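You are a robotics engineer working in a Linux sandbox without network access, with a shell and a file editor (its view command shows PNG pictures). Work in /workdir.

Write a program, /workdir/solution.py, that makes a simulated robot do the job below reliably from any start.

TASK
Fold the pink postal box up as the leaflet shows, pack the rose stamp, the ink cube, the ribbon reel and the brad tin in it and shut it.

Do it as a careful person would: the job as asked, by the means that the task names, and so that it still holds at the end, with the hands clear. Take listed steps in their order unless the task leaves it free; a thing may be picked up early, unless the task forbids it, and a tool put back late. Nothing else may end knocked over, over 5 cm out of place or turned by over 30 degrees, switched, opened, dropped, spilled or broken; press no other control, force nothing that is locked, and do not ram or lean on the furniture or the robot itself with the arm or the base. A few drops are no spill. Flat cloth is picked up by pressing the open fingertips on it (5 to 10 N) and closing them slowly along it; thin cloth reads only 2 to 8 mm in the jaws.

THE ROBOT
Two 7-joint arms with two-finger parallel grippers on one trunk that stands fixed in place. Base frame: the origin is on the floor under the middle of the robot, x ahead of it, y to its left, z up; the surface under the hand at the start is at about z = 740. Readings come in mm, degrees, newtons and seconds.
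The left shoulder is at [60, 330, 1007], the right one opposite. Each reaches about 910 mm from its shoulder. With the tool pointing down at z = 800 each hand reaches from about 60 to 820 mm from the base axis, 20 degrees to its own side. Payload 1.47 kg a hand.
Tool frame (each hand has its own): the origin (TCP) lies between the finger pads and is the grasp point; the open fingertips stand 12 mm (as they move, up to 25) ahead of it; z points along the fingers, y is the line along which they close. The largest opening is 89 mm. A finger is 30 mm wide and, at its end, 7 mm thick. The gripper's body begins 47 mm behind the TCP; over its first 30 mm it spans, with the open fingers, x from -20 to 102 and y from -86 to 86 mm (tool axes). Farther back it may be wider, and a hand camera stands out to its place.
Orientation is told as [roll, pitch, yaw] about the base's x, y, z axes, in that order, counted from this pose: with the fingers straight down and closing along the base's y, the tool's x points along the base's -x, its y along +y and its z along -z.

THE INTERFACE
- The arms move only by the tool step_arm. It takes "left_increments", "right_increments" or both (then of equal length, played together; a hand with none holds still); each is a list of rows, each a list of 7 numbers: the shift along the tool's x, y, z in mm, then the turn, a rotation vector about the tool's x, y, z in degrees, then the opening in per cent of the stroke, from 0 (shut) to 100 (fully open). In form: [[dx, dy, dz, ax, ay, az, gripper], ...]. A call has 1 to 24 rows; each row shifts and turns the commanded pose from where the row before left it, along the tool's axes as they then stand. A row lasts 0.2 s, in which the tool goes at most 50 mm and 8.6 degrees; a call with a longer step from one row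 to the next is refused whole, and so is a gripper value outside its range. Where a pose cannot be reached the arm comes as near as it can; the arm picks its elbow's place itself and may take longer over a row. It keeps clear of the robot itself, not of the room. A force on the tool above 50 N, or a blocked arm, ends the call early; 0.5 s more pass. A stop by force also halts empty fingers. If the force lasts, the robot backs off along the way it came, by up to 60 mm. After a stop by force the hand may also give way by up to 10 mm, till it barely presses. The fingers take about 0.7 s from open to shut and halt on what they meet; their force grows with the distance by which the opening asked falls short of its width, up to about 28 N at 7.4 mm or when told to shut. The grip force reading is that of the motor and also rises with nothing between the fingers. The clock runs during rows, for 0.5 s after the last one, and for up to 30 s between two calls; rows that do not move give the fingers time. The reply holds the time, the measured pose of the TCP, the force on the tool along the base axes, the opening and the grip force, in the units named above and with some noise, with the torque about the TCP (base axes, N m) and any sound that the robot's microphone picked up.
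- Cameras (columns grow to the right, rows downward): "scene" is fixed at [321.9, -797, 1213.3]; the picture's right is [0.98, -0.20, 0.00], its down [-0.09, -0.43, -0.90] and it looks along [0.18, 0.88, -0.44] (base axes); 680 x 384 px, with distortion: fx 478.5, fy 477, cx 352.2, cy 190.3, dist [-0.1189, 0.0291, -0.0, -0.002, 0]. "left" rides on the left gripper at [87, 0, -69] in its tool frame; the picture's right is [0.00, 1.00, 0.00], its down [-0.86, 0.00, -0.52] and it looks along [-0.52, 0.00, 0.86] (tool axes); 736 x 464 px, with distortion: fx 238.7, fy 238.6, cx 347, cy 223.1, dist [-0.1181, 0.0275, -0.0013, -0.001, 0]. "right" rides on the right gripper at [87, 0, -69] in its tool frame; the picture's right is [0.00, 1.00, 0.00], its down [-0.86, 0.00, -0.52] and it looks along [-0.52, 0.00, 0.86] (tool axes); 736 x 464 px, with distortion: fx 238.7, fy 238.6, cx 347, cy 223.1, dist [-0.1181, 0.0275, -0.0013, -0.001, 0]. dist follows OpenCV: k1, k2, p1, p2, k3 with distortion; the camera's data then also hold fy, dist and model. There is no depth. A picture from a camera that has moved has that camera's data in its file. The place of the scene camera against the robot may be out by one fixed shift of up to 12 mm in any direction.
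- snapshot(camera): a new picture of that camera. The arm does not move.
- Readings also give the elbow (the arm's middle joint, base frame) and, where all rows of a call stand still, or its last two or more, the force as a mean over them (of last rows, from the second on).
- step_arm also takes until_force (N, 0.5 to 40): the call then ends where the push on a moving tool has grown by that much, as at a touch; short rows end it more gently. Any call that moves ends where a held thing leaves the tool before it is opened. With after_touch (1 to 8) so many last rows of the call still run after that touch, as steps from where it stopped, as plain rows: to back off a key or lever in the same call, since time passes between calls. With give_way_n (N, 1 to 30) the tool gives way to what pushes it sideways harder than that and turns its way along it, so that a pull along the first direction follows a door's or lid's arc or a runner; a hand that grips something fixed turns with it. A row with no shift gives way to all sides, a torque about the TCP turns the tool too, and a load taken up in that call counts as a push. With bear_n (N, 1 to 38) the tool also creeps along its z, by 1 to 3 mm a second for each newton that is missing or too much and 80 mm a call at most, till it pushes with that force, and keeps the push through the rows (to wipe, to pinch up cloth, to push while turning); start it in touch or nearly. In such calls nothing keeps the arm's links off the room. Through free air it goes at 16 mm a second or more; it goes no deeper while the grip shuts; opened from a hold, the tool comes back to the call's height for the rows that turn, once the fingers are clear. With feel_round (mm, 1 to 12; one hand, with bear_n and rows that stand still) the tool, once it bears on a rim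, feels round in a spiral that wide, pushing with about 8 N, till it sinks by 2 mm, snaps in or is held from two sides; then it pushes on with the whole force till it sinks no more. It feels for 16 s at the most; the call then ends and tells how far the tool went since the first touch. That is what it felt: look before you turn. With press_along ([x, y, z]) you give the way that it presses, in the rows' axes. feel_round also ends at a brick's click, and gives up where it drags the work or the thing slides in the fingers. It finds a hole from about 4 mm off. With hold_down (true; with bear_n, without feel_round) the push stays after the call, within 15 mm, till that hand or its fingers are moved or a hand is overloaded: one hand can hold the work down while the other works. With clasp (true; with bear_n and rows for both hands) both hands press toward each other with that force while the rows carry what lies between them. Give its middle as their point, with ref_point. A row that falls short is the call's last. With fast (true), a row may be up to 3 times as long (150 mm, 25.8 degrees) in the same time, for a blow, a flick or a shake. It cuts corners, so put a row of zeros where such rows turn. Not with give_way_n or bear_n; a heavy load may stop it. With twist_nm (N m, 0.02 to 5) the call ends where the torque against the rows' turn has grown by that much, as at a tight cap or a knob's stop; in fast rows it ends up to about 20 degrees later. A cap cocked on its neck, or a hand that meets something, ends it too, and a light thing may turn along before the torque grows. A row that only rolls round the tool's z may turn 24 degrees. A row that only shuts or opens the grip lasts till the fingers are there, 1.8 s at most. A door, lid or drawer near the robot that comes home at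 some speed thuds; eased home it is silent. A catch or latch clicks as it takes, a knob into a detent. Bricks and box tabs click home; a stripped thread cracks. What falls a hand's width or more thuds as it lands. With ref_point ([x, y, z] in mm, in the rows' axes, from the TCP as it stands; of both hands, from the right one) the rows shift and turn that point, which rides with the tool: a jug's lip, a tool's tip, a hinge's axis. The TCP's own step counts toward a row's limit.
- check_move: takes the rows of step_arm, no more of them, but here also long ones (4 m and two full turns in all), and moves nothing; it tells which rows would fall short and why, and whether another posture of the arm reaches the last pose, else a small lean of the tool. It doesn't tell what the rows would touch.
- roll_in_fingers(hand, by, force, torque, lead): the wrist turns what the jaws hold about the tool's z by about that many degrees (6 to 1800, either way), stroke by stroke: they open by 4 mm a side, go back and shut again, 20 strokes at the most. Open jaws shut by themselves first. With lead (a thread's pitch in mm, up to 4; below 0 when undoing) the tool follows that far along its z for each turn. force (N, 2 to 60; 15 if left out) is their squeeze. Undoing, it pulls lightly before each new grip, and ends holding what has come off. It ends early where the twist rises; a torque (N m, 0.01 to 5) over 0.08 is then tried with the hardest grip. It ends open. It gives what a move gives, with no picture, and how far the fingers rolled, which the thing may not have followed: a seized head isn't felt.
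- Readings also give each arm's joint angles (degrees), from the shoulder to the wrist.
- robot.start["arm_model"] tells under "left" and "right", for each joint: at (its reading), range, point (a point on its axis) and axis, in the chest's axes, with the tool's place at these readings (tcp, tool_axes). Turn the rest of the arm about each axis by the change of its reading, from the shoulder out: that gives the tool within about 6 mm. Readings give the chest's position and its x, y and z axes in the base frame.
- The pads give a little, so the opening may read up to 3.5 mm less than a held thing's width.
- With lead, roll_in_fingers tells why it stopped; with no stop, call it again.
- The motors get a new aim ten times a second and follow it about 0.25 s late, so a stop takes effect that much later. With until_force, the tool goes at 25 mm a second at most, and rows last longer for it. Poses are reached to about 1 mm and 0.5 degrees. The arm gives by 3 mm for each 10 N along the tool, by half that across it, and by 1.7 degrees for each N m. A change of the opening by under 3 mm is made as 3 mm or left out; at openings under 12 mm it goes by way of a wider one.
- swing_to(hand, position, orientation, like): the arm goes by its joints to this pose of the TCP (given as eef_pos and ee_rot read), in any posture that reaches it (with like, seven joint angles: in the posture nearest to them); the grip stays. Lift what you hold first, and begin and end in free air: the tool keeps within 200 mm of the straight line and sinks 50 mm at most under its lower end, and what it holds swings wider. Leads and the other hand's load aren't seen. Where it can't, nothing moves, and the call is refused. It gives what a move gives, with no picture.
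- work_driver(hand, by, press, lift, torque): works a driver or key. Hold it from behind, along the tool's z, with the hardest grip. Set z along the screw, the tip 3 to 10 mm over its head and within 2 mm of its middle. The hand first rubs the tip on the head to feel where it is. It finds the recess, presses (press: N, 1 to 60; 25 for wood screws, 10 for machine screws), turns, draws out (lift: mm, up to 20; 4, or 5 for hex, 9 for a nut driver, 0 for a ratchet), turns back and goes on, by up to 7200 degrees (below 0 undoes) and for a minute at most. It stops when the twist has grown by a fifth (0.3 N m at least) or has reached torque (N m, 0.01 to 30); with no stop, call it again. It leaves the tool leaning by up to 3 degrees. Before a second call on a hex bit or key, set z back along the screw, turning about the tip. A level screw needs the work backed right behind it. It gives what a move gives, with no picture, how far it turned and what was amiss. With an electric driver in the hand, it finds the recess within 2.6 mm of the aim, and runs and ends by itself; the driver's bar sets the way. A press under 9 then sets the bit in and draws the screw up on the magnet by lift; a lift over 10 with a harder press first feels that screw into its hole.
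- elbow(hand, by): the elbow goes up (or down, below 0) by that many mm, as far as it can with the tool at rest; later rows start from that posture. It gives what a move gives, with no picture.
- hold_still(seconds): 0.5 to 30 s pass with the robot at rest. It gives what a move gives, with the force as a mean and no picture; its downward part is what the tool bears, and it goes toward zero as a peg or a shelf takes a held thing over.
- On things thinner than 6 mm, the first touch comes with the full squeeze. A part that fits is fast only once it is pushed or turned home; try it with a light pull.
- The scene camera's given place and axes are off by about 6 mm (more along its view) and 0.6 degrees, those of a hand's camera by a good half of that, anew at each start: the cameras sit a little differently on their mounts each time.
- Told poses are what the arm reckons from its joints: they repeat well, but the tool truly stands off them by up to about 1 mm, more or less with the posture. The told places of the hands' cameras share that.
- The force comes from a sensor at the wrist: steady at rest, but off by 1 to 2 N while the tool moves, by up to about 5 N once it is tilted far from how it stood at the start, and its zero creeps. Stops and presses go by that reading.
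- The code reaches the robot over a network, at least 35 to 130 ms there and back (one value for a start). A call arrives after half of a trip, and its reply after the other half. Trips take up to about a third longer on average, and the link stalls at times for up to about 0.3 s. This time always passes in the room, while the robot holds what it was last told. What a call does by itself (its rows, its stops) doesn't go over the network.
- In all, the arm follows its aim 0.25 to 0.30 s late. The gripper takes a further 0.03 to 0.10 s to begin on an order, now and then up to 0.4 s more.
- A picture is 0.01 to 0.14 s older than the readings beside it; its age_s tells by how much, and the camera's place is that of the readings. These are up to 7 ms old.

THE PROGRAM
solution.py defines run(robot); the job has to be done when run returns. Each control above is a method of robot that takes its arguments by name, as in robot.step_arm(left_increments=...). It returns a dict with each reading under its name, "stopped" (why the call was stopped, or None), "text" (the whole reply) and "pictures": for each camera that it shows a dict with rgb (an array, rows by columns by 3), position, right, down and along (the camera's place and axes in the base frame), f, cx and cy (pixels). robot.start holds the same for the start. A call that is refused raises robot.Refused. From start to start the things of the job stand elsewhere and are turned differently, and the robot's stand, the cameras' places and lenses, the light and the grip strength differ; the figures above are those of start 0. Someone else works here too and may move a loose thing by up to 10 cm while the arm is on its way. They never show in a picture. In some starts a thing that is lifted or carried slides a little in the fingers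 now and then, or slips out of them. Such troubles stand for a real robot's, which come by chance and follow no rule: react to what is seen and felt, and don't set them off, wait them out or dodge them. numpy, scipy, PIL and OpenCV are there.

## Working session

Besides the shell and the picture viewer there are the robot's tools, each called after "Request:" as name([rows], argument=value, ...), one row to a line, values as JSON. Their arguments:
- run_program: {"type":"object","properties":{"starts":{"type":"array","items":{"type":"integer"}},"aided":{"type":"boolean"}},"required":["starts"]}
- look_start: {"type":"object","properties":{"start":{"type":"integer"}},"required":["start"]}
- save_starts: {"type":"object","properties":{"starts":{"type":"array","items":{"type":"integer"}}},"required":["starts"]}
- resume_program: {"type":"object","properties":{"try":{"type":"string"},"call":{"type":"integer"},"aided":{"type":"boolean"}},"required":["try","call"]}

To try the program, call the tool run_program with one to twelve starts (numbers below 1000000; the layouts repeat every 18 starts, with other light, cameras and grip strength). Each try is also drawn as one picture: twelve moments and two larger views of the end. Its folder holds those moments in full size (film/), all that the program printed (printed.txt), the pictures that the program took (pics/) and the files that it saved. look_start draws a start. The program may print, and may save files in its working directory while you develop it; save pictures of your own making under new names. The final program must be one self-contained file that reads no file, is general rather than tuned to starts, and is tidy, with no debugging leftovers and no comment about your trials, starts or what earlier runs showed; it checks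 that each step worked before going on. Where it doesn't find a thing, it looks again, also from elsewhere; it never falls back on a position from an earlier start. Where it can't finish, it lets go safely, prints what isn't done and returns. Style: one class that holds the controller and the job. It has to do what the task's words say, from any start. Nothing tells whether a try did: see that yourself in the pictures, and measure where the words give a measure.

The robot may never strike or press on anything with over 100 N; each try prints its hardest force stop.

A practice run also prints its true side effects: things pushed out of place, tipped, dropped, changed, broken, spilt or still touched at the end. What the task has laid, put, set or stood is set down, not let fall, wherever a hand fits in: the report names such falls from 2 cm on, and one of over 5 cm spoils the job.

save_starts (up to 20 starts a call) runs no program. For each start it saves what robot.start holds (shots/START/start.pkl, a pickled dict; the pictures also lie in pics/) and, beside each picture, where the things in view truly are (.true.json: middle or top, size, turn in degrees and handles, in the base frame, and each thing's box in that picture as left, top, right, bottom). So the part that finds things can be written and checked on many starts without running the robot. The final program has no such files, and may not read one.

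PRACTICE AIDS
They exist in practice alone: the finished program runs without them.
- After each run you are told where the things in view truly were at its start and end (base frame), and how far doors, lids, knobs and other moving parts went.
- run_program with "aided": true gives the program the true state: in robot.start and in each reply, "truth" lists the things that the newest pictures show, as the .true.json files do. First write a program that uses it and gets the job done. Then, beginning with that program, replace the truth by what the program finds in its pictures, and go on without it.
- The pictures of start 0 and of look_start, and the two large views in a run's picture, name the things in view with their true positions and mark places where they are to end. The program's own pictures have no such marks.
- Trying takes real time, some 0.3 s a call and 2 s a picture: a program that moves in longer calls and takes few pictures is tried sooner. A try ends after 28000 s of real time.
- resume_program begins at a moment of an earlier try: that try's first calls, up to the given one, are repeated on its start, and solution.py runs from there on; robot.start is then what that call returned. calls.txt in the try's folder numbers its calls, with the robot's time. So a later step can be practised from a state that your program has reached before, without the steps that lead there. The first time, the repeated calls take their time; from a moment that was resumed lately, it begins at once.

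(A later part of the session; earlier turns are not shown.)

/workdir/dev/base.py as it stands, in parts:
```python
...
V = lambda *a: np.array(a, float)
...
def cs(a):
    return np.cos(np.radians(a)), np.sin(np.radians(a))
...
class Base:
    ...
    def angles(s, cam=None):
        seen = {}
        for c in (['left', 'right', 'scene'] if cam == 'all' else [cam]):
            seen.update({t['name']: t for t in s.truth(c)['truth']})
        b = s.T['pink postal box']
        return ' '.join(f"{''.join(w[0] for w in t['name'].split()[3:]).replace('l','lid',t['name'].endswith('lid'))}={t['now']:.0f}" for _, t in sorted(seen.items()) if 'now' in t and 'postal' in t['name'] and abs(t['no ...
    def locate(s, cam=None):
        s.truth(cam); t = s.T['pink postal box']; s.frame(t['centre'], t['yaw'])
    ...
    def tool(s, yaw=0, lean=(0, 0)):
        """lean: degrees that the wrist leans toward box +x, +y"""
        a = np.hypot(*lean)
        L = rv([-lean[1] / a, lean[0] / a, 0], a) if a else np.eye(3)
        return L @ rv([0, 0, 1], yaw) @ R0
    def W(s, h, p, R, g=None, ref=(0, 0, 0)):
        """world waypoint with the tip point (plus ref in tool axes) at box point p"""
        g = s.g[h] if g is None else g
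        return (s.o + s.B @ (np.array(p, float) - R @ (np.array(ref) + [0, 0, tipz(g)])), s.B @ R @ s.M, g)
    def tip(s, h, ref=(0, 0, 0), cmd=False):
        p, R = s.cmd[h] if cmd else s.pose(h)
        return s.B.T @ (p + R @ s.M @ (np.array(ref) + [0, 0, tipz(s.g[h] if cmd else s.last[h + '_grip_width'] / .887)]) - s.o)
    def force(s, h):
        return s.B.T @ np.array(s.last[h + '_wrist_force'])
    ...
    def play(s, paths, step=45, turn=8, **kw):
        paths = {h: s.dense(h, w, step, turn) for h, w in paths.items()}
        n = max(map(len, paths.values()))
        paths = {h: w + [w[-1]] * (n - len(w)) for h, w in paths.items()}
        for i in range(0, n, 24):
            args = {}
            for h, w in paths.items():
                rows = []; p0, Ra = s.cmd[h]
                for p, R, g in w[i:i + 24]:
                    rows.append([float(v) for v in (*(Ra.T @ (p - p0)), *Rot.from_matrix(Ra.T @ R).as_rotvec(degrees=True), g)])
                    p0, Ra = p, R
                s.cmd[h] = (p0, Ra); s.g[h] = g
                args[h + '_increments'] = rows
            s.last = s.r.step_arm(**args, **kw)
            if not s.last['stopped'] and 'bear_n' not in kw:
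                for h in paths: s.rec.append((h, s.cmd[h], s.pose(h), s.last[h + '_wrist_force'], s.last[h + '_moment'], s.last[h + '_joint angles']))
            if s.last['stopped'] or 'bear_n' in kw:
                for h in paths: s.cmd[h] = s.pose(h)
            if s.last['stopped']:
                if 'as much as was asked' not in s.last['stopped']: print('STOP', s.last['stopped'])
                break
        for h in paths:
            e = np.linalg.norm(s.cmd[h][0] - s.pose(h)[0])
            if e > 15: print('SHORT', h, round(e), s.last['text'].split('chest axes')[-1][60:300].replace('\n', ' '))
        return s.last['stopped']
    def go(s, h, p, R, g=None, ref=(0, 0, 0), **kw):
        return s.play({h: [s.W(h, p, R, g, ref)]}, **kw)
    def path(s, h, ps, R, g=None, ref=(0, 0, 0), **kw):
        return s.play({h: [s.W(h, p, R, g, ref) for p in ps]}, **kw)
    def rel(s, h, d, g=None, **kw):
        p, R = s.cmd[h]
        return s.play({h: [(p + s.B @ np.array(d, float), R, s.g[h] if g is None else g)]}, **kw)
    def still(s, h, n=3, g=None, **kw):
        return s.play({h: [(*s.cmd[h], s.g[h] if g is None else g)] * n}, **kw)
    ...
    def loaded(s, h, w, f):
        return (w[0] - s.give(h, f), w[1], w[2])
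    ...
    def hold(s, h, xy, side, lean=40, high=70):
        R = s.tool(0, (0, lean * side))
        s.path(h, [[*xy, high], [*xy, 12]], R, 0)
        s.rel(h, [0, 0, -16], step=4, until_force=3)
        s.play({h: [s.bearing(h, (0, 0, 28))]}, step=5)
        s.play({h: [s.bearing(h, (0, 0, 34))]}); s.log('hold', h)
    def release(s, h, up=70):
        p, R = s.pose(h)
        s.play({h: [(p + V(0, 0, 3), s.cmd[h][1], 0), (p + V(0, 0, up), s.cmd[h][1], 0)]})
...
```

Request:
run_program(starts=[0,5], aided=true)

```text
start 0: the program ran to its end; ended at 21 s after 15 calls; force stops 0; side effects: kit box is still touched; picture: runs/023_start0/film.png
truly, at the start (base frame, mm): pink postal box middle [439.0, -4.0, 741.0], turned -164.0 degrees; rose stamp middle [595.0, 272.0, 750.0], turned 115.0 degrees; pink postal box inside top [440.0, -6.0, 743.0], turned -164.0 degrees; ink cube middle [636.0, 68.0, 750.0], turned -111.0 degrees; ribbon reel middle [673.0, -29.0, 750.0], turned 141.0 degrees; brad tin middle [655.0, -295.0, 750.0], turned -135.0 degrees; pink postal box back wall middle [469.0, -107.0, 741.0], turned to -0.0 degrees (shut 90.0, open 0.0); pink postal box right back ear middle [366.0, -137.0, 741.0], turned to 0.0 degrees (shut 90.0, open 0.0); pink postal box lid middle [498.0, -205.0, 741.0], turned to 0.0 degrees (shut 90.0, open 0.0); pink postal box right lid wing middle [406.0, -235.0, 741.0], turned to 0.0 degrees (shut 90.0, open 0.0); pink postal box inner wall middle [393.0, 154.0, 741.0], turned to -0.0 degrees (shut 90.0, open 0.0); pink postal box left back ear middle [572.0, -77.0, 741.0], turned to 0.0 degrees (shut 90.0, open 0.0); pink postal box right side middle [336.0, -34.0, 741.0], turned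 to -0.0 degrees (shut 90.0, open 0.0); pink postal box wall top middle [401.0, 126.0, 741.0], turned to -0.0 degrees (shut 90.0, open 0.0); pink postal box left front ear middle [511.0, 129.0, 741.0], turned to -0.0 degrees (shut 90.0, open 0.0); pink postal box left lid wing middle [592.0, -181.0, 741.0], turned to 0.0 degrees (shut 90.0, open 0.0)
truly, at the end (base frame, mm): pink postal box middle [439.0, -4.0, 741.0], turned -164.0 degrees; rose stamp middle [595.0, 272.0, 750.0], turned 115.0 degrees; pink postal box inside top [440.0, -6.0, 743.0], turned -164.0 degrees; ink cube middle [636.0, 68.0, 750.0], turned -111.0 degrees; ribbon reel middle [673.0, -29.0, 750.0], turned 141.0 degrees; brad tin middle [655.0, -295.0, 750.0], turned -135.0 degrees; pink postal box right side middle [336.0, -35.0, 741.0], turned to 0.0 degrees (shut 90.0, open 0.0); pink postal box front wall middle [409.0, 99.0, 741.0], turned to 0.0 degrees (shut 90.0, open 0.0); pink postal box right back ear middle [366.0, -137.0, 742.0], turned to 0.1 degrees (shut 90.0, open 0.0); pink postal box wall top middle [401.0, 126.0, 742.0], turned to -0.0 degrees (shut 90.0, open 0.0); pink postal box left side middle [542.0, 26.0, 741.0], turned to 0.0 degrees (shut 90.0, open 0.0); pink postal box inner wall middle [393.0, 154.0, 742.0], turned to -0.0 degrees (shut 90.0, open 0.0); pink postal box right front ear middle [306.0, 69.0, 742.0], turned to 0.1 degrees (shut 90.0, open 0.0); pink postal box left front ear middle [512.0, 129.0, 742.0], turned to 0.0 degrees (shut 90.0, open 0.0); pink postal box back wall middle [469.0, -107.0, 741.0], turned to 0.0 degrees (shut 90.0, open 0.0); pink postal box left back ear middle [572.0, -77.0, 742.0], turned to 0.0 degrees (shut 90.0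, open 0.0)
truly, parts that move: pink postal box back wall turns from 90 (shut) to 0 (open) degrees: -0 at the start, -0 to -0 on the way, 0 at the end; pink postal box right back ear turns from 90 (shut) to 0 (open) degrees: 0 at the start, 0 to 0.1 on the way, 0.1 at the end; pink postal box lid turns from 90 (shut) to 0 (open) degrees: 0 at the start, 0 to 0 on the way, 0 at the end; pink postal box right lid wing turns from 90 (shut) to 0 (open) degrees: 0 at the start, 0 to 0 on the way, 0 at the end; pink postal box inner wall turns from 90 (shut) to 0 (open) degrees: -0 at the start, -0 to -0 on the way, -0 at the end; pink postal box left back ear turns from 90 (shut) to 0 (open) degrees: 0 at the start, 0 to 0 on the way, 0 at the end; pink postal box right side turns from 90 (shut) to 0 (open) degrees: -0 at the start, -0 to -0 on the way, 0 at the end; pink postal box wall top turns from 90 (shut) to 0 (open) degrees: -0 at the start, -0 to -0 on the way, -0 at the end
SHORT left 16 , 1.0]]
hold t7 l tip[-0.8 24.9  5.1] F[ 1.6 -5.7 28.3] w0.0 oF[ 0.   0.  -0.1] |  box 439,-4,741 -164 t0
 edge t10 r tip[-131.3  -35.1    0.7] F[-0.5  0.3  1.1] w0.0 oF[ 1.5 -5.6 28.2] |  box 439,-4,741 -164 t0
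SHORT left 19 , 1.0]]
 lift t12 r tip[-114.7  -33.8   32.8] F[ 0.1 -0.1  0. ] w0.0 oF[ 7.  -2.2 32.7] |  box 439,-4,741 -164 t0
SHORT left 16 , 1.0]]
 edge t14 r tip[-129.3  -34.6    2. ] F[-2.3 -0.2  5.5] w0.0 oF[ 0.6 -2.2 32. ] |  box 439,-4,741 -164 t0
SHORT left 19 
 lift t16 r tip[-112.8  -34.6   32.6] F[-0.2 -0.1 -0.3] w0.0 oF[ 7.6 -0.2 33.4] |  box 439,-4,741 -164 t0
SHORT left 16 
 edge t18 r tip[-127.7  -34.8    2.1] F[-3.5 -0.8  6.1] w0.0 oF[-0.6 -0.8 32.7] |  box 439,-4,741 -164 t0
SHORT left 19 
 lift t20 r tip[-111.1  -33.7   33.4] F[ 0.2  0.  -0.1] w0.0 oF[ 7.6  0.  33.2] |  box 439,-4,741 -164 t0
SHORT left 17

start 5: the program ran to its end; ended at 52 s after 29 calls; force stops 0; side effects: kit box is still touched; picture: runs/023_start5/film.png
truly, at the start (base frame, mm): pink postal box middle [452.0, 7.0, 741.0], turned -178.0 degrees; rose stamp middle [657.0, 87.0, 750.0], turned -90.0 degrees; pink postal box inside top [453.0, 6.0, 743.0], turned -178.0 degrees; ink cube middle [667.0, -120.0, 750.0], turned -166.0 degrees; ribbon reel middle [646.0, -192.0, 750.0], turned -149.0 degrees; brad tin middle [603.0, -330.0, 750.0], turned -7.0 degrees; pink postal box lid flap middle [465.0, -299.0, 741.0], turned to 0.0 degrees (shut 90.0, open 0.0); pink postal box inner wall middle [446.0, 172.0, 741.0], turned to -0.0 degrees (shut 90.0, open 0.0); pink postal box wall top middle [447.0, 143.0, 741.0], turned to -0.0 degrees (shut 90.0, open 0.0); pink postal box left lid wing middle [557.0, -201.0, 741.0], turned to 0.0 degrees (shut 90.0, open 0.0); pink postal box lid middle [461.0, -202.0, 741.0], turned to 0.0 degrees (shut 90.0, open 0.0); pink postal box front wall middle [448.0, 114.0, 741.0], turned to -0.0 degrees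 (shut 90.0, open 0.0); feed table middle [454.0, 330.0, 765.0], turned -90.0 degrees; pink postal box right front ear middle [341.0, 110.0, 741.0], turned to -0.0 degrees (shut 90.0, open 0.0); pink postal box left front ear middle [555.0, 119.0, 741.0], turned to -0.0 degrees (shut 90.0, open 0.0); pink postal box right lid wing middle [364.0, -209.0, 741.0], turned to 0.0 degrees (shut 90.0, open 0.0)
truly, at the end (base frame, mm): pink postal box middle [453.0, 8.0, 741.0], turned -178.0 degrees; rose stamp middle [657.0, 87.0, 750.0], turned -90.0 degrees; pink postal box inside top [453.0, 6.0, 743.0], turned -178.0 degrees; ink cube middle [667.0, -120.0, 750.0], turned -166.0 degrees; ribbon reel middle [646.0, -192.0, 750.0], turned -149.0 degrees; brad tin middle [603.0, -330.0, 750.0], turned -7.0 degrees; pink postal box left side middle [560.0, 12.0, 741.0], turned to 0.0 degrees (shut 90.0, open 0.0); pink postal box front wall middle [449.0, 115.0, 741.0], turned to 0.0 degrees (shut 90.0, open 0.0); pink postal box left back ear middle [565.0, -94.0, 742.0], turned to 0.1 degrees (shut 90.0, open 0.0); pink postal box right side middle [368.0, 4.0, 767.0], turned to 80.0 degrees (shut 90.0, open 0.0); pink postal box wall top middle [448.0, 144.0, 742.0], turned to -0.0 degrees (shut 90.0, open 0.0); pink postal box right front ear middle [363.0, 112.0, 767.0], turned to -0.9 degrees (shut 90.0, open 0.0); pink postal box inner wall middle [447.0, 172.0, 742.0], turned to -0.0 degrees (shut 90.0, open 0.0); pink postal box left front ear middle [556.0, 120.0, 742.0], turned to 0.1 degrees (shut 90.0, open 0.0); pink postal box back wall middle [458.0, -99.0, 741.0], turned to 0.1 degrees (shut 90.0, open 0.0); pink postal box right back ear middle [371.0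, -102.0, 766.0], turned to -0.9 degrees (shut 90.0, open 0.0)
truly, parts that move: pink postal box lid flap turns from 90 (shut) to 0 (open) degrees: 0 at the start, 0 to 0 on the way, 0 at the end; pink postal box inner wall turns from 90 (shut) to 0 (open) degrees: -0 at the start, -0 to -0 on the way, -0 at the end; pink postal box wall top turns from 90 (shut) to 0 (open) degrees: -0 at the start, -0 to -0 on the way, -0 at the end; pink postal box left lid wing turns from 90 (shut) to 0 (open) degrees: 0 at the start, 0 to 0 on the way, -0 at the end; pink postal box lid turns from 90 (shut) to 0 (open) degrees: 0 at the start, 0 to 0 on the way, 0 at the end; pink postal box front wall turns from 90 (shut) to 0 (open) degrees: -0 at the start, -0 to -0 on the way, 0 at the end; pink postal box right front ear turns from 90 (shut) to 0 (open) degrees: -0 at the start, -4.8 to -0 on the way, -0.9 at the end; pink postal box left front ear turns from 90 (shut) to 0 (open) degrees: -0 at the start, -0 to 0.1 on the way, 0.1 at the end
SHORT left 17 , 1.0]]
hold t8 l tip[-0.4 24.6  4.8] F[ 1.4 -4.1 28.6] w0.0 oF[-0.1  0.   0.1] |  box 453,8,741 -178 t0
 edge t11 r tip[-131.8  -34.5    0.7] F[-0.1  0.1  0.2] w0.0 oF[ 0.7 -3.3 31.2] |  box 453,8,741 -178 t0
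SHORT left 19 , 1.0]]
 lift t12 r tip[-115.9  -33.7   32.4] F[ 0.1  0.1 -0.2] w0.0 oF[ 7.9 -3.3 30.8] |  box 453,8,741 -178 t0
SHORT left 17 , 1.0]]
 edge t15 r tip[-131.2  -34.7    0.4] F[-3.7 -0.3  1. ] w0.0 oF[ 2.1 -1.3 31. ] |  box 453,8,741 -178 t0
SHORT left 20 
 lift t16 r tip[-115.9  -33.3   32.2] F[0.3 0.5 0.2] w0.0 oF[ 5.7 -0.6 34. ] | rs=7 box 453,8,741 -178 t0
SHORT left 18 , 1.0]]
 edge t19 r tip[-131.6  -34.7    0.1] F[-4.3 -0.5  1.9] w0.0 oF[ 1.5 -0.5 33.3] | rs=5 box 453,8,741 -178 t0
SHORT left 20 , 1.0]]
 lift t20 r tip[-118.3  -35.    30.6] F[-3.1 -1.4 -2.7] w0.0 oF[ 5.8  0.1 34.2] | rs=43 box 453,8,741 -178 t0
SHORT left 18 , 1.0]]
 held t32 r tip[-53.8 -41.3  26.4] F[-3.2 -0.8  4.3] w0.0 oF[ 1.3 -0.3 33.6] | rbe=-5 rfe=-5 rs=137 box 453,8,741 -178 t0
SIDE t33 r tip[-126.   -41.8   74.7] F[-0.1 -0.1 -0.2] w0.0 oF[ 1.2 -0.1 33.8] | rbe=-1 rfe=-1 rs=80 box 453,8,741 -178 t0
 edge t39 r tip[130.9 -34.2   1.9] F[ 3.8 -1.   6.4] w0.0 oF[ 1.2 -0.3 33.5] | rbe=-1 rfe=-1 rs=80 box 453,8,741 -178 t0
SHORT left 17 , 1.0]]
 lift t41 r tip[114.3 -32.7  27.9] F[0.  0.1 0. ] w0.0 oF[-6.6  1.5 34.7] | rbe=-1 rfe=-1 rs=80 box 453,8,741 -178 t0
SHORT left 18 , 1.0]]
 edge t44 r tip[130.5 -34.3   2.3] F[ 4.1 -0.7  7. ] w0.0 oF[ 0.6 -0.2 33.6] | rbe=-1 rfe=-1 rs=80 box 453,8,741 -178 t0
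SHORT left 17 , 1.0]]
 lift t46 r tip[113.5 -32.6  27.6] F[-0.  -0.2  0. ] w0.0 oF[-6.6 -0.3 34.3] | rbe=-1 rfe=-1 rs=80 box 453,8,741 -178 t0
SHORT left 17 , 1.0]]
 edge t48 r tip[129.3 -34.1   2.3] F[ 4.2 -0.7  7.1] w0.0 oF[-0.5 -0.5 33.9] | rbe=-1 rfe=-1 rs=80 box 453,8,741 -178 t0
SHORT left 17 , 1.0]]
 lift t50 r tip[113.  -32.2  27.6] F[-0.  -0.2  0. ] w0.0 oF[-4.8 -0.5 33.2] | rbe=-1 rfe=-1 rs=80 box 453,8,741 -178 t0
SHORT left 17 , 1.0]]
```

```bash
cd /workdir && cat > dev/e.py <<'EOF'
def touch(b, h, d, n=2, step=2):
    return b.rel(h, d, step=step, until_force=n)
def job(b, robot, F, K):
    c = b.T['pink postal box']['centre']; var = {439: 'pad', 452: 'back'}.get(round(c[0]), 'shape')
    print(var)
    Z = V(0, 0, 1)
    if var == 'shape':
        for g, leans in [(0, [(0, 0), (0, -5), (0, -10), (0, -20), (0, -30), (0, -45), (0, 5), (-5, 0), (-10, 0), (-20, 0), (5, 0)]), (50, [(0, 0), (0, -5), (0, -20)]), (100, [(0, 0), (0, -5)])]:
            for l in leans:
                R = b.tool(0, l); w = 7 + g * .4435
                z0 = w * abs(cs(l[1])[1]) + 15 * abs(cs(l[0])[1])
                b.path(K, [[-190, -40, z0 + 30], [-190, -40, z0 + 3]], R, g); b.still(K, 2); f0 = b.force(K)
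                touch(b, K, [0, 0, -9], 2, 1); b.still(K, 3); z1, f1 = b.tip(K)[2], b.force(K) - f0
                b.rel(K, [0, 0, -3]); b.still(K, 3)
                print(g, l, f'z{z1:.2f} box{z0:.2f} d{z1 - z0:.2f} F{f1[2]:.1f} | d{b.tip(K)[2] - z0:.2f} F{(b.force(K) - f0)[2]:.1f}')
        return
    b.play({F: [b.W(F, [0, 45, 120], b.tool(0, (0, 40)), 0)], K: [b.W(K, [-150, -40, 150], b.tool(-90), 0)]})
    b.play({K: [b.W(K, [-150, -40, 150], b.tool(a), 0) for a in (-180, -270)]}, turn=22)
    b.hold(F, (0, 45), 1)
    for sx in (-1, 1):
        b.locate(); out = V(sx, 0, 0); hinge = V(81.5 * sx, -35, 0); r = 51
        g = 90 if var == 'pad' else 0
        R = b.tool(-270, (3 * sx, 0) if var == 'pad' else (0, 0))
        ref = V(0, (7 if var == 'back' else -g * .4435) * np.sign((R.T @ -out)[1]), 0)
        at = lambda t, z: b.W(K, hinge + Z * z + out * t, R, g, ref)
        b.play({K: [at(r + 6, 70), at(r + 6, 4)]})
        touch(b, K, [0, 0, -8], 2, 1); z = b.tip(K, ref)[2]
        b.rel(K, [0, 0, -.3]); touch(b, K, -out * 12, 3, 1); b.still(K, 3)
        t = (b.tip(K, ref) - hinge) @ out; print(f'table {z:.1f} edge {t:.1f}', b.force(K), b.tip(K, ref))
        N = 8
        b.play({K: [b.loaded(K, at(t, z), out * N + Z * 2)] * 3})
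        for i in range(9):
            p = b.tip(K, ref); print(f' {i} t{(p - hinge) @ out:.1f} z{p[2]:.1f}', b.force(K), b.angles('right').split('box')[0])
            b.rel(K, [0, 0, 1.2]); b.still(K, 3)
        b.play({K: [at(r + 8, 10), at(r + 8, 70)]})
    b.release(F)
EOF
sed -i 's/if e > 15: print/if e > 25: print/' dev/base.py
cat dev/base.py dev/e.py > solution.py && python3 dev/mock.py 0 && python3 dev/mock.py 17
```

```text
mock ok 57 calls 65 s; last:  8 t34.9 z-0.6 [-4.1  7.4 -6. ]  
mock ok 96 calls 117 s; last: 100 (0, -5) z-1.52 box4.48 d-6.00 F0.0 | d-9.00 F12.0
```

Request:
run_program(starts=[0,5,17], aided=true)

```text
start 0: the program ran to its end; ended at 72 s after 75 calls; force stops 0; side effects: none; picture: runs/024_start0/film.png
truly, at the start (base frame, mm): pink postal box middle [439.0, -4.0, 741.0], turned -164.0 degrees; rose stamp middle [595.0, 272.0, 750.0], turned 115.0 degrees; pink postal box inside top [440.0, -6.0, 743.0], turned -164.0 degrees; ink cube middle [636.0, 68.0, 750.0], turned -111.0 degrees; ribbon reel middle [673.0, -29.0, 750.0], turned 141.0 degrees; brad tin middle [655.0, -295.0, 750.0], turned -135.0 degrees; pink postal box back wall middle [469.0, -107.0, 741.0], turned to -0.0 degrees (shut 90.0, open 0.0); pink postal box right back ear middle [366.0, -137.0, 741.0], turned to 0.0 degrees (shut 90.0, open 0.0); pink postal box lid middle [498.0, -205.0, 741.0], turned to 0.0 degrees (shut 90.0, open 0.0); pink postal box right lid wing middle [406.0, -235.0, 741.0], turned to 0.0 degrees (shut 90.0, open 0.0); pink postal box inner wall middle [393.0, 154.0, 741.0], turned to -0.0 degrees (shut 90.0, open 0.0); pink postal box left back ear middle [572.0, -77.0, 741.0], turned to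 0.0 degrees (shut 90.0, open 0.0); pink postal box right side middle [336.0, -34.0, 741.0], turned to -0.0 degrees (shut 90.0, open 0.0); pink postal box wall top middle [401.0, 126.0, 741.0], turned to -0.0 degrees (shut 90.0, open 0.0); pink postal box left front ear middle [511.0, 129.0, 741.0], turned to -0.0 degrees (shut 90.0, open 0.0); pink postal box left lid wing middle [592.0, -181.0, 741.0], turned to 0.0 degrees (shut 90.0, open 0.0)
truly, at the end (base frame, mm): pink postal box middle [434.0, -6.0, 741.0], turned -163.0 degrees; rose stamp middle [595.0, 272.0, 750.0], turned 115.0 degrees; pink postal box inside top [434.0, -7.0, 743.0], turned -163.0 degrees; ink cube middle [636.0, 68.0, 750.0], turned -111.0 degrees; ribbon reel middle [673.0, -29.0, 750.0], turned 141.0 degrees; brad tin middle [655.0, -295.0, 750.0], turned -135.0 degrees; pink postal box left side middle [536.0, 26.0, 742.0], turned to 0.0 degrees (shut 90.0, open 0.0); pink postal box left back ear middle [567.0, -77.0, 742.0], turned to 0.0 degrees (shut 90.0, open 0.0); pink postal box front wall middle [402.0, 97.0, 742.0], turned to 0.0 degrees (shut 90.0, open 0.0); pink postal box wall top middle [394.0, 124.0, 742.0], turned to -0.0 degrees (shut 90.0, open 0.0); pink postal box inner wall middle [386.0, 152.0, 742.0], turned to -0.0 degrees (shut 90.0, open 0.0); pink postal box left front ear middle [505.0, 128.0, 742.0], turned to 0.0 degrees (shut 90.0, open 0.0); pink postal box back wall middle [465.0, -108.0, 741.0], turned to 0.0 degrees (shut 90.0, open 0.0); pink postal box right front ear middle [300.0, 66.0, 742.0], turned to 0.0 degrees (shut 90.0, open 0.0); pink postal box right side middle [331.0, -37.0, 742.0], turned to 0.0 degrees (shut 90.0, open 0.0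); pink postal box left lid wing middle [588.0, -181.0, 742.0], turned to 0.0 degrees (shut 90.0, open 0.0)
truly, parts that move: pink postal box back wall turns from 90 (shut) to 0 (open) degrees: -0 at the start, -0 to -0 on the way, 0 at the end; pink postal box right back ear turns from 90 (shut) to 0 (open) degrees: 0 at the start, 0 to 0 on the way, 0 at the end; pink postal box lid turns from 90 (shut) to 0 (open) degrees: 0 at the start, 0 to 0 on the way, 0 at the end; pink postal box right lid wing turns from 90 (shut) to 0 (open) degrees: 0 at the start, 0 to 0 on the way, 0 at the end; pink postal box inner wall turns from 90 (shut) to 0 (open) degrees: -0 at the start, -0 to -0 on the way, -0 at the end; pink postal box left back ear turns from 90 (shut) to 0 (open) degrees: 0 at the start, 0 to 0 on the way, 0 at the end; pink postal box right side turns from 90 (shut) to 0 (open) degrees: -0 at the start, -0 to 0.1 on the way, 0 at the end; pink postal box wall top turns from 90 (shut) to 0 (open) degrees: -0 at the start, -0 to -0 on the way, -0 at the end
pad
hold t10 l tip[-0.4 44.9  5. ] F[ 1.1 -4.6 30. ] w0.0 oF[ 0.2  0.2 -0.2] |  box 440,-5,741 -164 t0
table 0.9 edge 47.3 [0.7 0.2 0.9] [-128.8  -35.1    0.7]
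 0 t43.7 z2.8 [-0.4  0.   0.5]  
 1 t43.9 z4.1 [-0.4  0.1  0. ]  
 2 t43.9 z5.1 [-0.2 -0.2 -0.1]  
 3 t43.9 z6.0 [-0.2 -0.  -0.2]  
 4 t44.0 z6.9 [-0.4 -0.3  0. ]  
 5 t43.9 z8.1 [-0.2 -0.1  0.2]  
 6 t43.6 z9.4 [ 0.1 -0.  -0.3]  
 7 t43.6 z10.3 [ 0.  -0.2 -0.1]  
 8 t43.7 z12.4 [-0.2 -0.1  0. ]  
table 0.9 edge 45.0 [ 0.5 -0.1  0.2] [126.5 -35.1   1. ]
 0 t40.8 z0.5 [ 1.7 -0.6  3.7]  
 1 t40.2 z0.7 [ 2.2 -0.3  2.7]  
 2 t39.2 z0.6 [ 1.7 -1.   2.4]  
 3 t38.9 z0.7 [ 0.4 -0.   0.8]  
 4 t38.8 z1.8 [-0.1  0.1  0. ]  
 5 t38.8 z2.5 [-0.2 -0.  -0.3]  
 6 t38.9 z4.6 [-0.1 -0.1 -0.2]  
 7 t39.0 z5.7 [-0.2  0.3  0. ]  
 8 t38.7 z6.4 [-0.4  0.  -0.1]

start 5: the program ran to its end; ended at 74 s after 75 calls; force stops 0; side effects: none; picture: runs/024_start5/film.png
truly, at the start (base frame, mm): pink postal box middle [452.0, 7.0, 741.0], turned -178.0 degrees; rose stamp middle [657.0, 87.0, 750.0], turned -90.0 degrees; pink postal box inside top [453.0, 6.0, 743.0], turned -178.0 degrees; ink cube middle [667.0, -120.0, 750.0], turned -166.0 degrees; ribbon reel middle [646.0, -192.0, 750.0], turned -149.0 degrees; brad tin middle [603.0, -330.0, 750.0], turned -7.0 degrees; pink postal box lid flap middle [465.0, -299.0, 741.0], turned to 0.0 degrees (shut 90.0, open 0.0); pink postal box inner wall middle [446.0, 172.0, 741.0], turned to -0.0 degrees (shut 90.0, open 0.0); pink postal box wall top middle [447.0, 143.0, 741.0], turned to -0.0 degrees (shut 90.0, open 0.0); pink postal box left lid wing middle [557.0, -201.0, 741.0], turned to 0.0 degrees (shut 90.0, open 0.0); pink postal box lid middle [461.0, -202.0, 741.0], turned to 0.0 degrees (shut 90.0, open 0.0); pink postal box front wall middle [448.0, 114.0, 741.0], turned to -0.0 degrees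 (shut 90.0, open 0.0); feed table middle [454.0, 330.0, 765.0], turned -90.0 degrees; pink postal box right front ear middle [341.0, 110.0, 741.0], turned to -0.0 degrees (shut 90.0, open 0.0); pink postal box left front ear middle [555.0, 119.0, 741.0], turned to -0.0 degrees (shut 90.0, open 0.0); pink postal box right lid wing middle [364.0, -209.0, 741.0], turned to 0.0 degrees (shut 90.0, open 0.0)
truly, at the end (base frame, mm): pink postal box middle [442.0, 7.0, 741.0], turned -178.0 degrees; rose stamp middle [657.0, 87.0, 750.0], turned -90.0 degrees; pink postal box inside top [442.0, 6.0, 743.0], turned -178.0 degrees; ink cube middle [667.0, -120.0, 750.0], turned -166.0 degrees; ribbon reel middle [646.0, -192.0, 750.0], turned -149.0 degrees; brad tin middle [603.0, -330.0, 750.0], turned -7.0 degrees; pink postal box left side middle [549.0, 11.0, 742.0], turned to 0.0 degrees (shut 90.0, open 0.0); pink postal box front wall middle [438.0, 115.0, 742.0], turned to 0.0 degrees (shut 90.0, open 0.0); pink postal box left back ear middle [552.0, -95.0, 742.0], turned to 0.0 degrees (shut 90.0, open 0.0); pink postal box wall top middle [436.0, 143.0, 742.0], turned to -0.0 degrees (shut 90.0, open 0.0); pink postal box inner wall middle [435.0, 172.0, 742.0], turned to -0.0 degrees (shut 90.0, open 0.0); pink postal box left front ear middle [544.0, 119.0, 742.0], turned to 0.0 degrees (shut 90.0, open 0.0); pink postal box right front ear middle [331.0, 111.0, 742.0], turned to 0.0 degrees (shut 90.0, open 0.0); pink postal box right side middle [334.0, 3.0, 742.0], turned to 0.0 degrees (shut 90.0, open 0.0); pink postal box back wall middle [446.0, -100.0, 741.0], turned to -0.0 degrees (shut 90.0, open 0.0); pink postal box left lid wing middle [546.0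, -201.0, 741.0], turned to 0.0 degrees (shut 90.0, open 0.0)
truly, parts that move: pink postal box lid flap turns from 90 (shut) to 0 (open) degrees: 0 at the start, 0 to 0 on the way, 0 at the end; pink postal box inner wall turns from 90 (shut) to 0 (open) degrees: -0 at the start, -0 to -0 on the way, -0 at the end; pink postal box wall top turns from 90 (shut) to 0 (open) degrees: -0 at the start, -0 to -0 on the way, -0 at the end; pink postal box left lid wing turns from 90 (shut) to 0 (open) degrees: 0 at the start, 0 to 0 on the way, 0 at the end; pink postal box lid turns from 90 (shut) to 0 (open) degrees: 0 at the start, 0 to 0 on the way, 0 at the end; pink postal box front wall turns from 90 (shut) to 0 (open) degrees: -0 at the start, -0 to 0.1 on the way, 0 at the end; pink postal box right front ear turns from 90 (shut) to 0 (open) degrees: -0 at the start, -0 to -0 on the way, 0 at the end; pink postal box left front ear turns from 90 (shut) to 0 (open) degrees: -0 at the start, -0 to -0 on the way, 0 at the end
back
hold t11 l tip[-0.3 45.   4.9] F[ 2.7 -5.5 27.5] w0.0 oF[-0.  -0.1  0.1] |  box 453,7,741 -178 t0
table 0.0 edge 55.7 [0.  0.  0.2] [-137.2  -34.3    0. ]
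 0 t51.1 z0.0 [-0.1 -0.1  0. ]  
 1 t51.4 z1.4 [-0.1  0.   0. ]  
 2 t51.5 z2.5 [0.  0.1 0. ]  
 3 t51.5 z3.9 [ 0.1 -0.2  0. ]  
 4 t51.5 z5.0 [-0.  -0.1  0.1]  
 5 t51.5 z6.0 [ 0.1 -0.1  0. ]  
 6 t51.9 z7.7 [-0.  -0.1  0.1]  
 7 t51.7 z8.5 [0. 0. 0.]  
 8 t51.6 z9.5 [-0.1  0.  -0.1]  
table 0.1 edge 46.1 [-0.  -0.1  0.2] [127.6 -35.6   0.2]
 0 t43.3 z0.2 [ 2.7 -1.5  5. ]  
 1 t42.5 z0.3 [ 2.7 -1.2  3.8]  
 2 t41.5 z0.2 [ 2.  -1.   2.9]  
 3 t40.8 z0.2 [ 2.  -1.1  2.6]  
 4 t40.0 z0.7 [ 0.1 -0.   0.1]  
 5 t39.9 z1.8 [0.  0.1 0.1]  
 6 t39.6 z2.9 [ 0.1 -0.   0. ]  
 7 t39.8 z3.9 [0.3 0.1 0.1]  
 8 t39.9 z6.2 [ 0.3 -0.1  0. ]

start 17: the program ran to its end; ended at 132 s after 96 calls; force stops 0; side effects: none; picture: runs/024_start17/film.png
truly, at the start (base frame, mm): pink postal box middle [414.0, 24.0, 741.0], turned -171.0 degrees; rose stamp middle [601.0, -68.0, 750.0], turned 28.0 degrees; pink postal box inside top [415.0, 23.0, 743.0], turned -171.0 degrees; ink cube middle [623.0, 87.0, 750.0], turned 8.0 degrees; ribbon reel middle [641.0, -158.0, 750.0], turned 55.0 degrees; brad tin middle [613.0, -347.0, 750.0], turned 116.0 degrees; pink postal box lid flap middle [464.0, -278.0, 741.0], turned to 0.0 degrees (shut 90.0, open 0.0); pink postal box lid middle [448.0, -182.0, 741.0], turned to 0.0 degrees (shut 90.0, open 0.0); pink postal box right lid wing middle [353.0, -201.0, 741.0], turned to 0.0 degrees (shut 90.0, open 0.0); pink postal box front wall middle [397.0, 130.0, 741.0], turned to -0.0 degrees (shut 90.0, open 0.0); pink postal box wall top middle [393.0, 159.0, 741.0], turned to -0.0 degrees (shut 90.0, open 0.0); pink postal box inner wall middle [388.0, 187.0, 741.0], turned to -0.0 degrees (shut 90.0, open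 0.0); pink postal box left lid wing middle [544.0, -170.0, 741.0], turned to 0.0 degrees (shut 90.0, open 0.0); pink postal box right front ear middle [292.0, 113.0, 741.0], turned to -0.0 degrees (shut 90.0, open 0.0); pink postal box back wall middle [432.0, -82.0, 741.0], turned to -0.0 degrees (shut 90.0, open 0.0); pink postal box left front ear middle [503.0, 148.0, 741.0], turned to -0.0 degrees (shut 90.0, open 0.0)
truly, at the end (base frame, mm): pink postal box middle [414.0, 24.0, 741.0], turned -171.0 degrees; rose stamp middle [601.0, -68.0, 750.0], turned 28.0 degrees; pink postal box inside top [415.0, 23.0, 743.0], turned -171.0 degrees; ink cube middle [623.0, 87.0, 750.0], turned 8.0 degrees; ribbon reel middle [641.0, -158.0, 750.0], turned 55.0 degrees; brad tin middle [613.0, -347.0, 750.0], turned 116.0 degrees; pink postal box right side middle [309.0, 7.0, 741.0], turned to -0.0 degrees (shut 90.0, open 0.0); pink postal box right back ear middle [326.0, -98.0, 741.0], turned to 0.0 degrees (shut 90.0, open 0.0); pink postal box right front ear middle [292.0, 113.0, 741.0], turned to -0.0 degrees (shut 90.0, open 0.0); pink postal box right lid wing middle [353.0, -201.0, 741.0], turned to 0.0 degrees (shut 90.0, open 0.0); pink postal box back wall middle [432.0, -82.0, 741.0], turned to -0.0 degrees (shut 90.0, open 0.0); pink postal box front wall middle [397.0, 130.0, 741.0], turned to -0.0 degrees (shut 90.0, open 0.0); pink postal box lid middle [448.0, -182.0, 741.0], turned to 0.0 degrees (shut 90.0, open 0.0); pink postal box wall top middle [393.0, 159.0, 741.0], turned to -0.0 degrees (shut 90.0, open 0.0); pink postal box inner wall middle [388.0, 187.0, 741.0], turned to -0.0 degrees (shut 90.0, open 0.0); pink postal box left side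 middle [520.0, 42.0, 741.0], turned to -0.0 degrees (shut 90.0, open 0.0)
truly, parts that move: pink postal box lid flap turns from 90 (shut) to 0 (open) degrees: 0 at the start, 0 to 0 on the way, 0 at the end; pink postal box lid turns from 90 (shut) to 0 (open) degrees: 0 at the start, 0 to 0 on the way, 0 at the end; pink postal box right lid wing turns from 90 (shut) to 0 (open) degrees: 0 at the start, 0 to 0 on the way, 0 at the end; pink postal box front wall turns from 90 (shut) to 0 (open) degrees: -0 at the start, -0 to -0 on the way, -0 at the end; pink postal box wall top turns from 90 (shut) to 0 (open) degrees: -0 at the start, -0 to -0 on the way, -0 at the end; pink postal box inner wall turns from 90 (shut) to 0 (open) degrees: -0 at the start, -0 to -0 on the way, -0 at the end; pink postal box left lid wing turns from 90 (shut) to 0 (open) degrees: 0 at the start, 0 to 0 on the way, 0 at the end; pink postal box right front ear turns from 90 (shut) to 0 (open) degrees: -0 at the start, -0 to -0 on the way, -0 at the end
shape
0 (0, 0) z-5.40 box0.00 d-5.40 F0.1 | d-8.30 F0.2
0 (0, -5) z-4.81 box0.61 d-5.42 F0.0 | d-8.82 F-0.2
0 (0, -10) z-4.32 box1.22 d-5.54 F0.0 | d-8.74 F0.2
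0 (0, -20) z-2.94 box2.39 d-5.33 F0.2 | d-8.33 F0.1
0 (0, -30) z-1.80 box3.50 d-5.30 F0.1 | d-9.20 F0.0
0 (0, -45) z-1.22 box4.95 d-6.17 F0.1 | d-8.57 F0.4
0 (0, 5) z-5.11 box0.61 d-5.72 F-0.1 | d-8.82 F0.1
0 (-5, 0) z-4.60 box1.31 d-5.91 F0.3 | d-8.91 F0.2
0 (-10, 0) z-3.14 box2.60 d-5.74 F0.0 | d-8.74 F-0.1
0 (-20, 0) z-0.67 box5.13 d-5.80 F-0.1 | d-7.90 F0.0
0 (5, 0) z-4.30 box1.31 d-5.61 F0.1 | d-8.51 F0.1
50 (0, 0) z-0.17 box0.00 d-0.17 F0.4 | d-0.41 F21.4
50 (0, -5) z2.21 box2.54 d-0.33 F0.4 | d-1.40 F18.8
50 (0, -20) z9.28 box9.98 d-0.70 F0.3 | d-3.07 F7.9
100 (0, 0) z0.27 box0.00 d0.27 F0.6 | d-1.40 F14.0
100 (0, -5) z3.84 box4.48 d-0.64 F2.0 | d-4.26 F18.8
```

```bash
cd /workdir && cat > dev/e.py <<'EOF'
def job(b, robot, F, K):
    c = b.T['pink postal box']['centre']; var = {439: 'pad', 452: 'back'}.get(round(c[0]), 'shape')
    print(var)
    Z = V(0, 0, 1)
    if var == 'shape':
        b.go(K, [160, 20, 80], b.tool(0), 0)
        for g, leans in [(0, [(0, 0), (0, -5), (0, -10), (0, -20), (0, -30), (0, -42), (0, 5), (0, 0), (-5, 0), (-10, 0), (-20, 0), (-35, 0), (5, 0)])]:
            for l in leans:
                R = b.tool(0, l); w = 7 + g * .4435
                z0 = w * abs(cs(l[1])[1]) + 15 * abs(cs(l[0])[1])
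                b.path(K, [[160, 20, z0 + 8], [160, 20, z0 + 3]], R, g); f0 = b.force(K); o = []
                for d in (-2, -4.5):
                    b.path(K, [[160, 20, z0 + d]] * 3, R, g); o.append(f'd{b.tip(K)[2] - z0:.2f} F{(b.force(K) - f0)[2]:.1f}')
                print(l, f'box{z0:.2f}', *o)
        return
    b.play({F: [b.W(F, [0, 45, 120], b.tool(0, (0, 40)), 0)], K: [b.W(K, [-150, -40, 150], b.tool(-90), 0)]})
    b.play({K: [b.W(K, [-150, -40, 150], b.tool(a), 0) for a in (-180, -270)]}, turn=22)
    b.hold(F, (0, 45), 1)
    for sx in (-1, 1):
        b.locate(); out = V(sx, 0, 0); hinge = V(81.5 * sx, -35, 0); r = 51
        g = 90 if var == 'pad' else 0
        R = b.tool(-270, (3 * sx, 0) if var == 'pad' else (0, 0))
        ref = V(0, (7 if var == 'back' else -g * .4435) * np.sign((R.T @ -out)[1]), 0)
        at = lambda t, z: b.W(K, hinge + Z * z + out * t, R, g, ref)
        def show(tag):
            p = b.tip(K, ref); print(f' {tag} t{(p - hinge) @ out:.1f} z{p[2]:.1f} N{(b.force(K) - f0) @ out:.1f} Z{(b.force(K) - f0)[2]:.1f} h{b.force(F)[2]:.0f}', b.angles('right').split('box')[0]); return (p - hinge) @ out, p[2]
        b.play({K: [at(r + 6, 70), at(r + 6, 4), at(r + 6, 4), at(r + 6, 4)]}); f0 = b.force(K)
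        b.play({K: [at(r + 6, 1), at(r + 6, -.7), at(r + 6, -.7), at(r + 6, -.7)]}); _, z = show('down')
        b.play({K: [at(r + 3, -.7), at(r, -.7), at(r - 2, -.7)] + [b.loaded(K, at(r - 2, -.7), out * 4)] * 3}); t, _ = show('edge')
        b.play({K: [b.loaded(K, at(t, 0), out * 8 + Z * 2)] * 3})
        for i in range(9):
            show(i); p, Rc = b.cmd[K]
            b.play({K: [(p + Z * 1.2, Rc, g)] * 3})
        b.play({K: [at(r + 8, 10), at(r + 8, 70)]})
    b.release(F)
EOF
cat dev/base.py dev/e.py > solution.py && python3 dev/mock.py 0 && python3 dev/mock.py 17
```

```text
mock ok 35 calls 45 s; last:  8 t34.5 z3.4 N0.0 Z-12.0 h6  
mock ok 40 calls 46 s; last: (5, 0) box1.31 d-2.00 F-12.0 d-4.50 F-12.0
```

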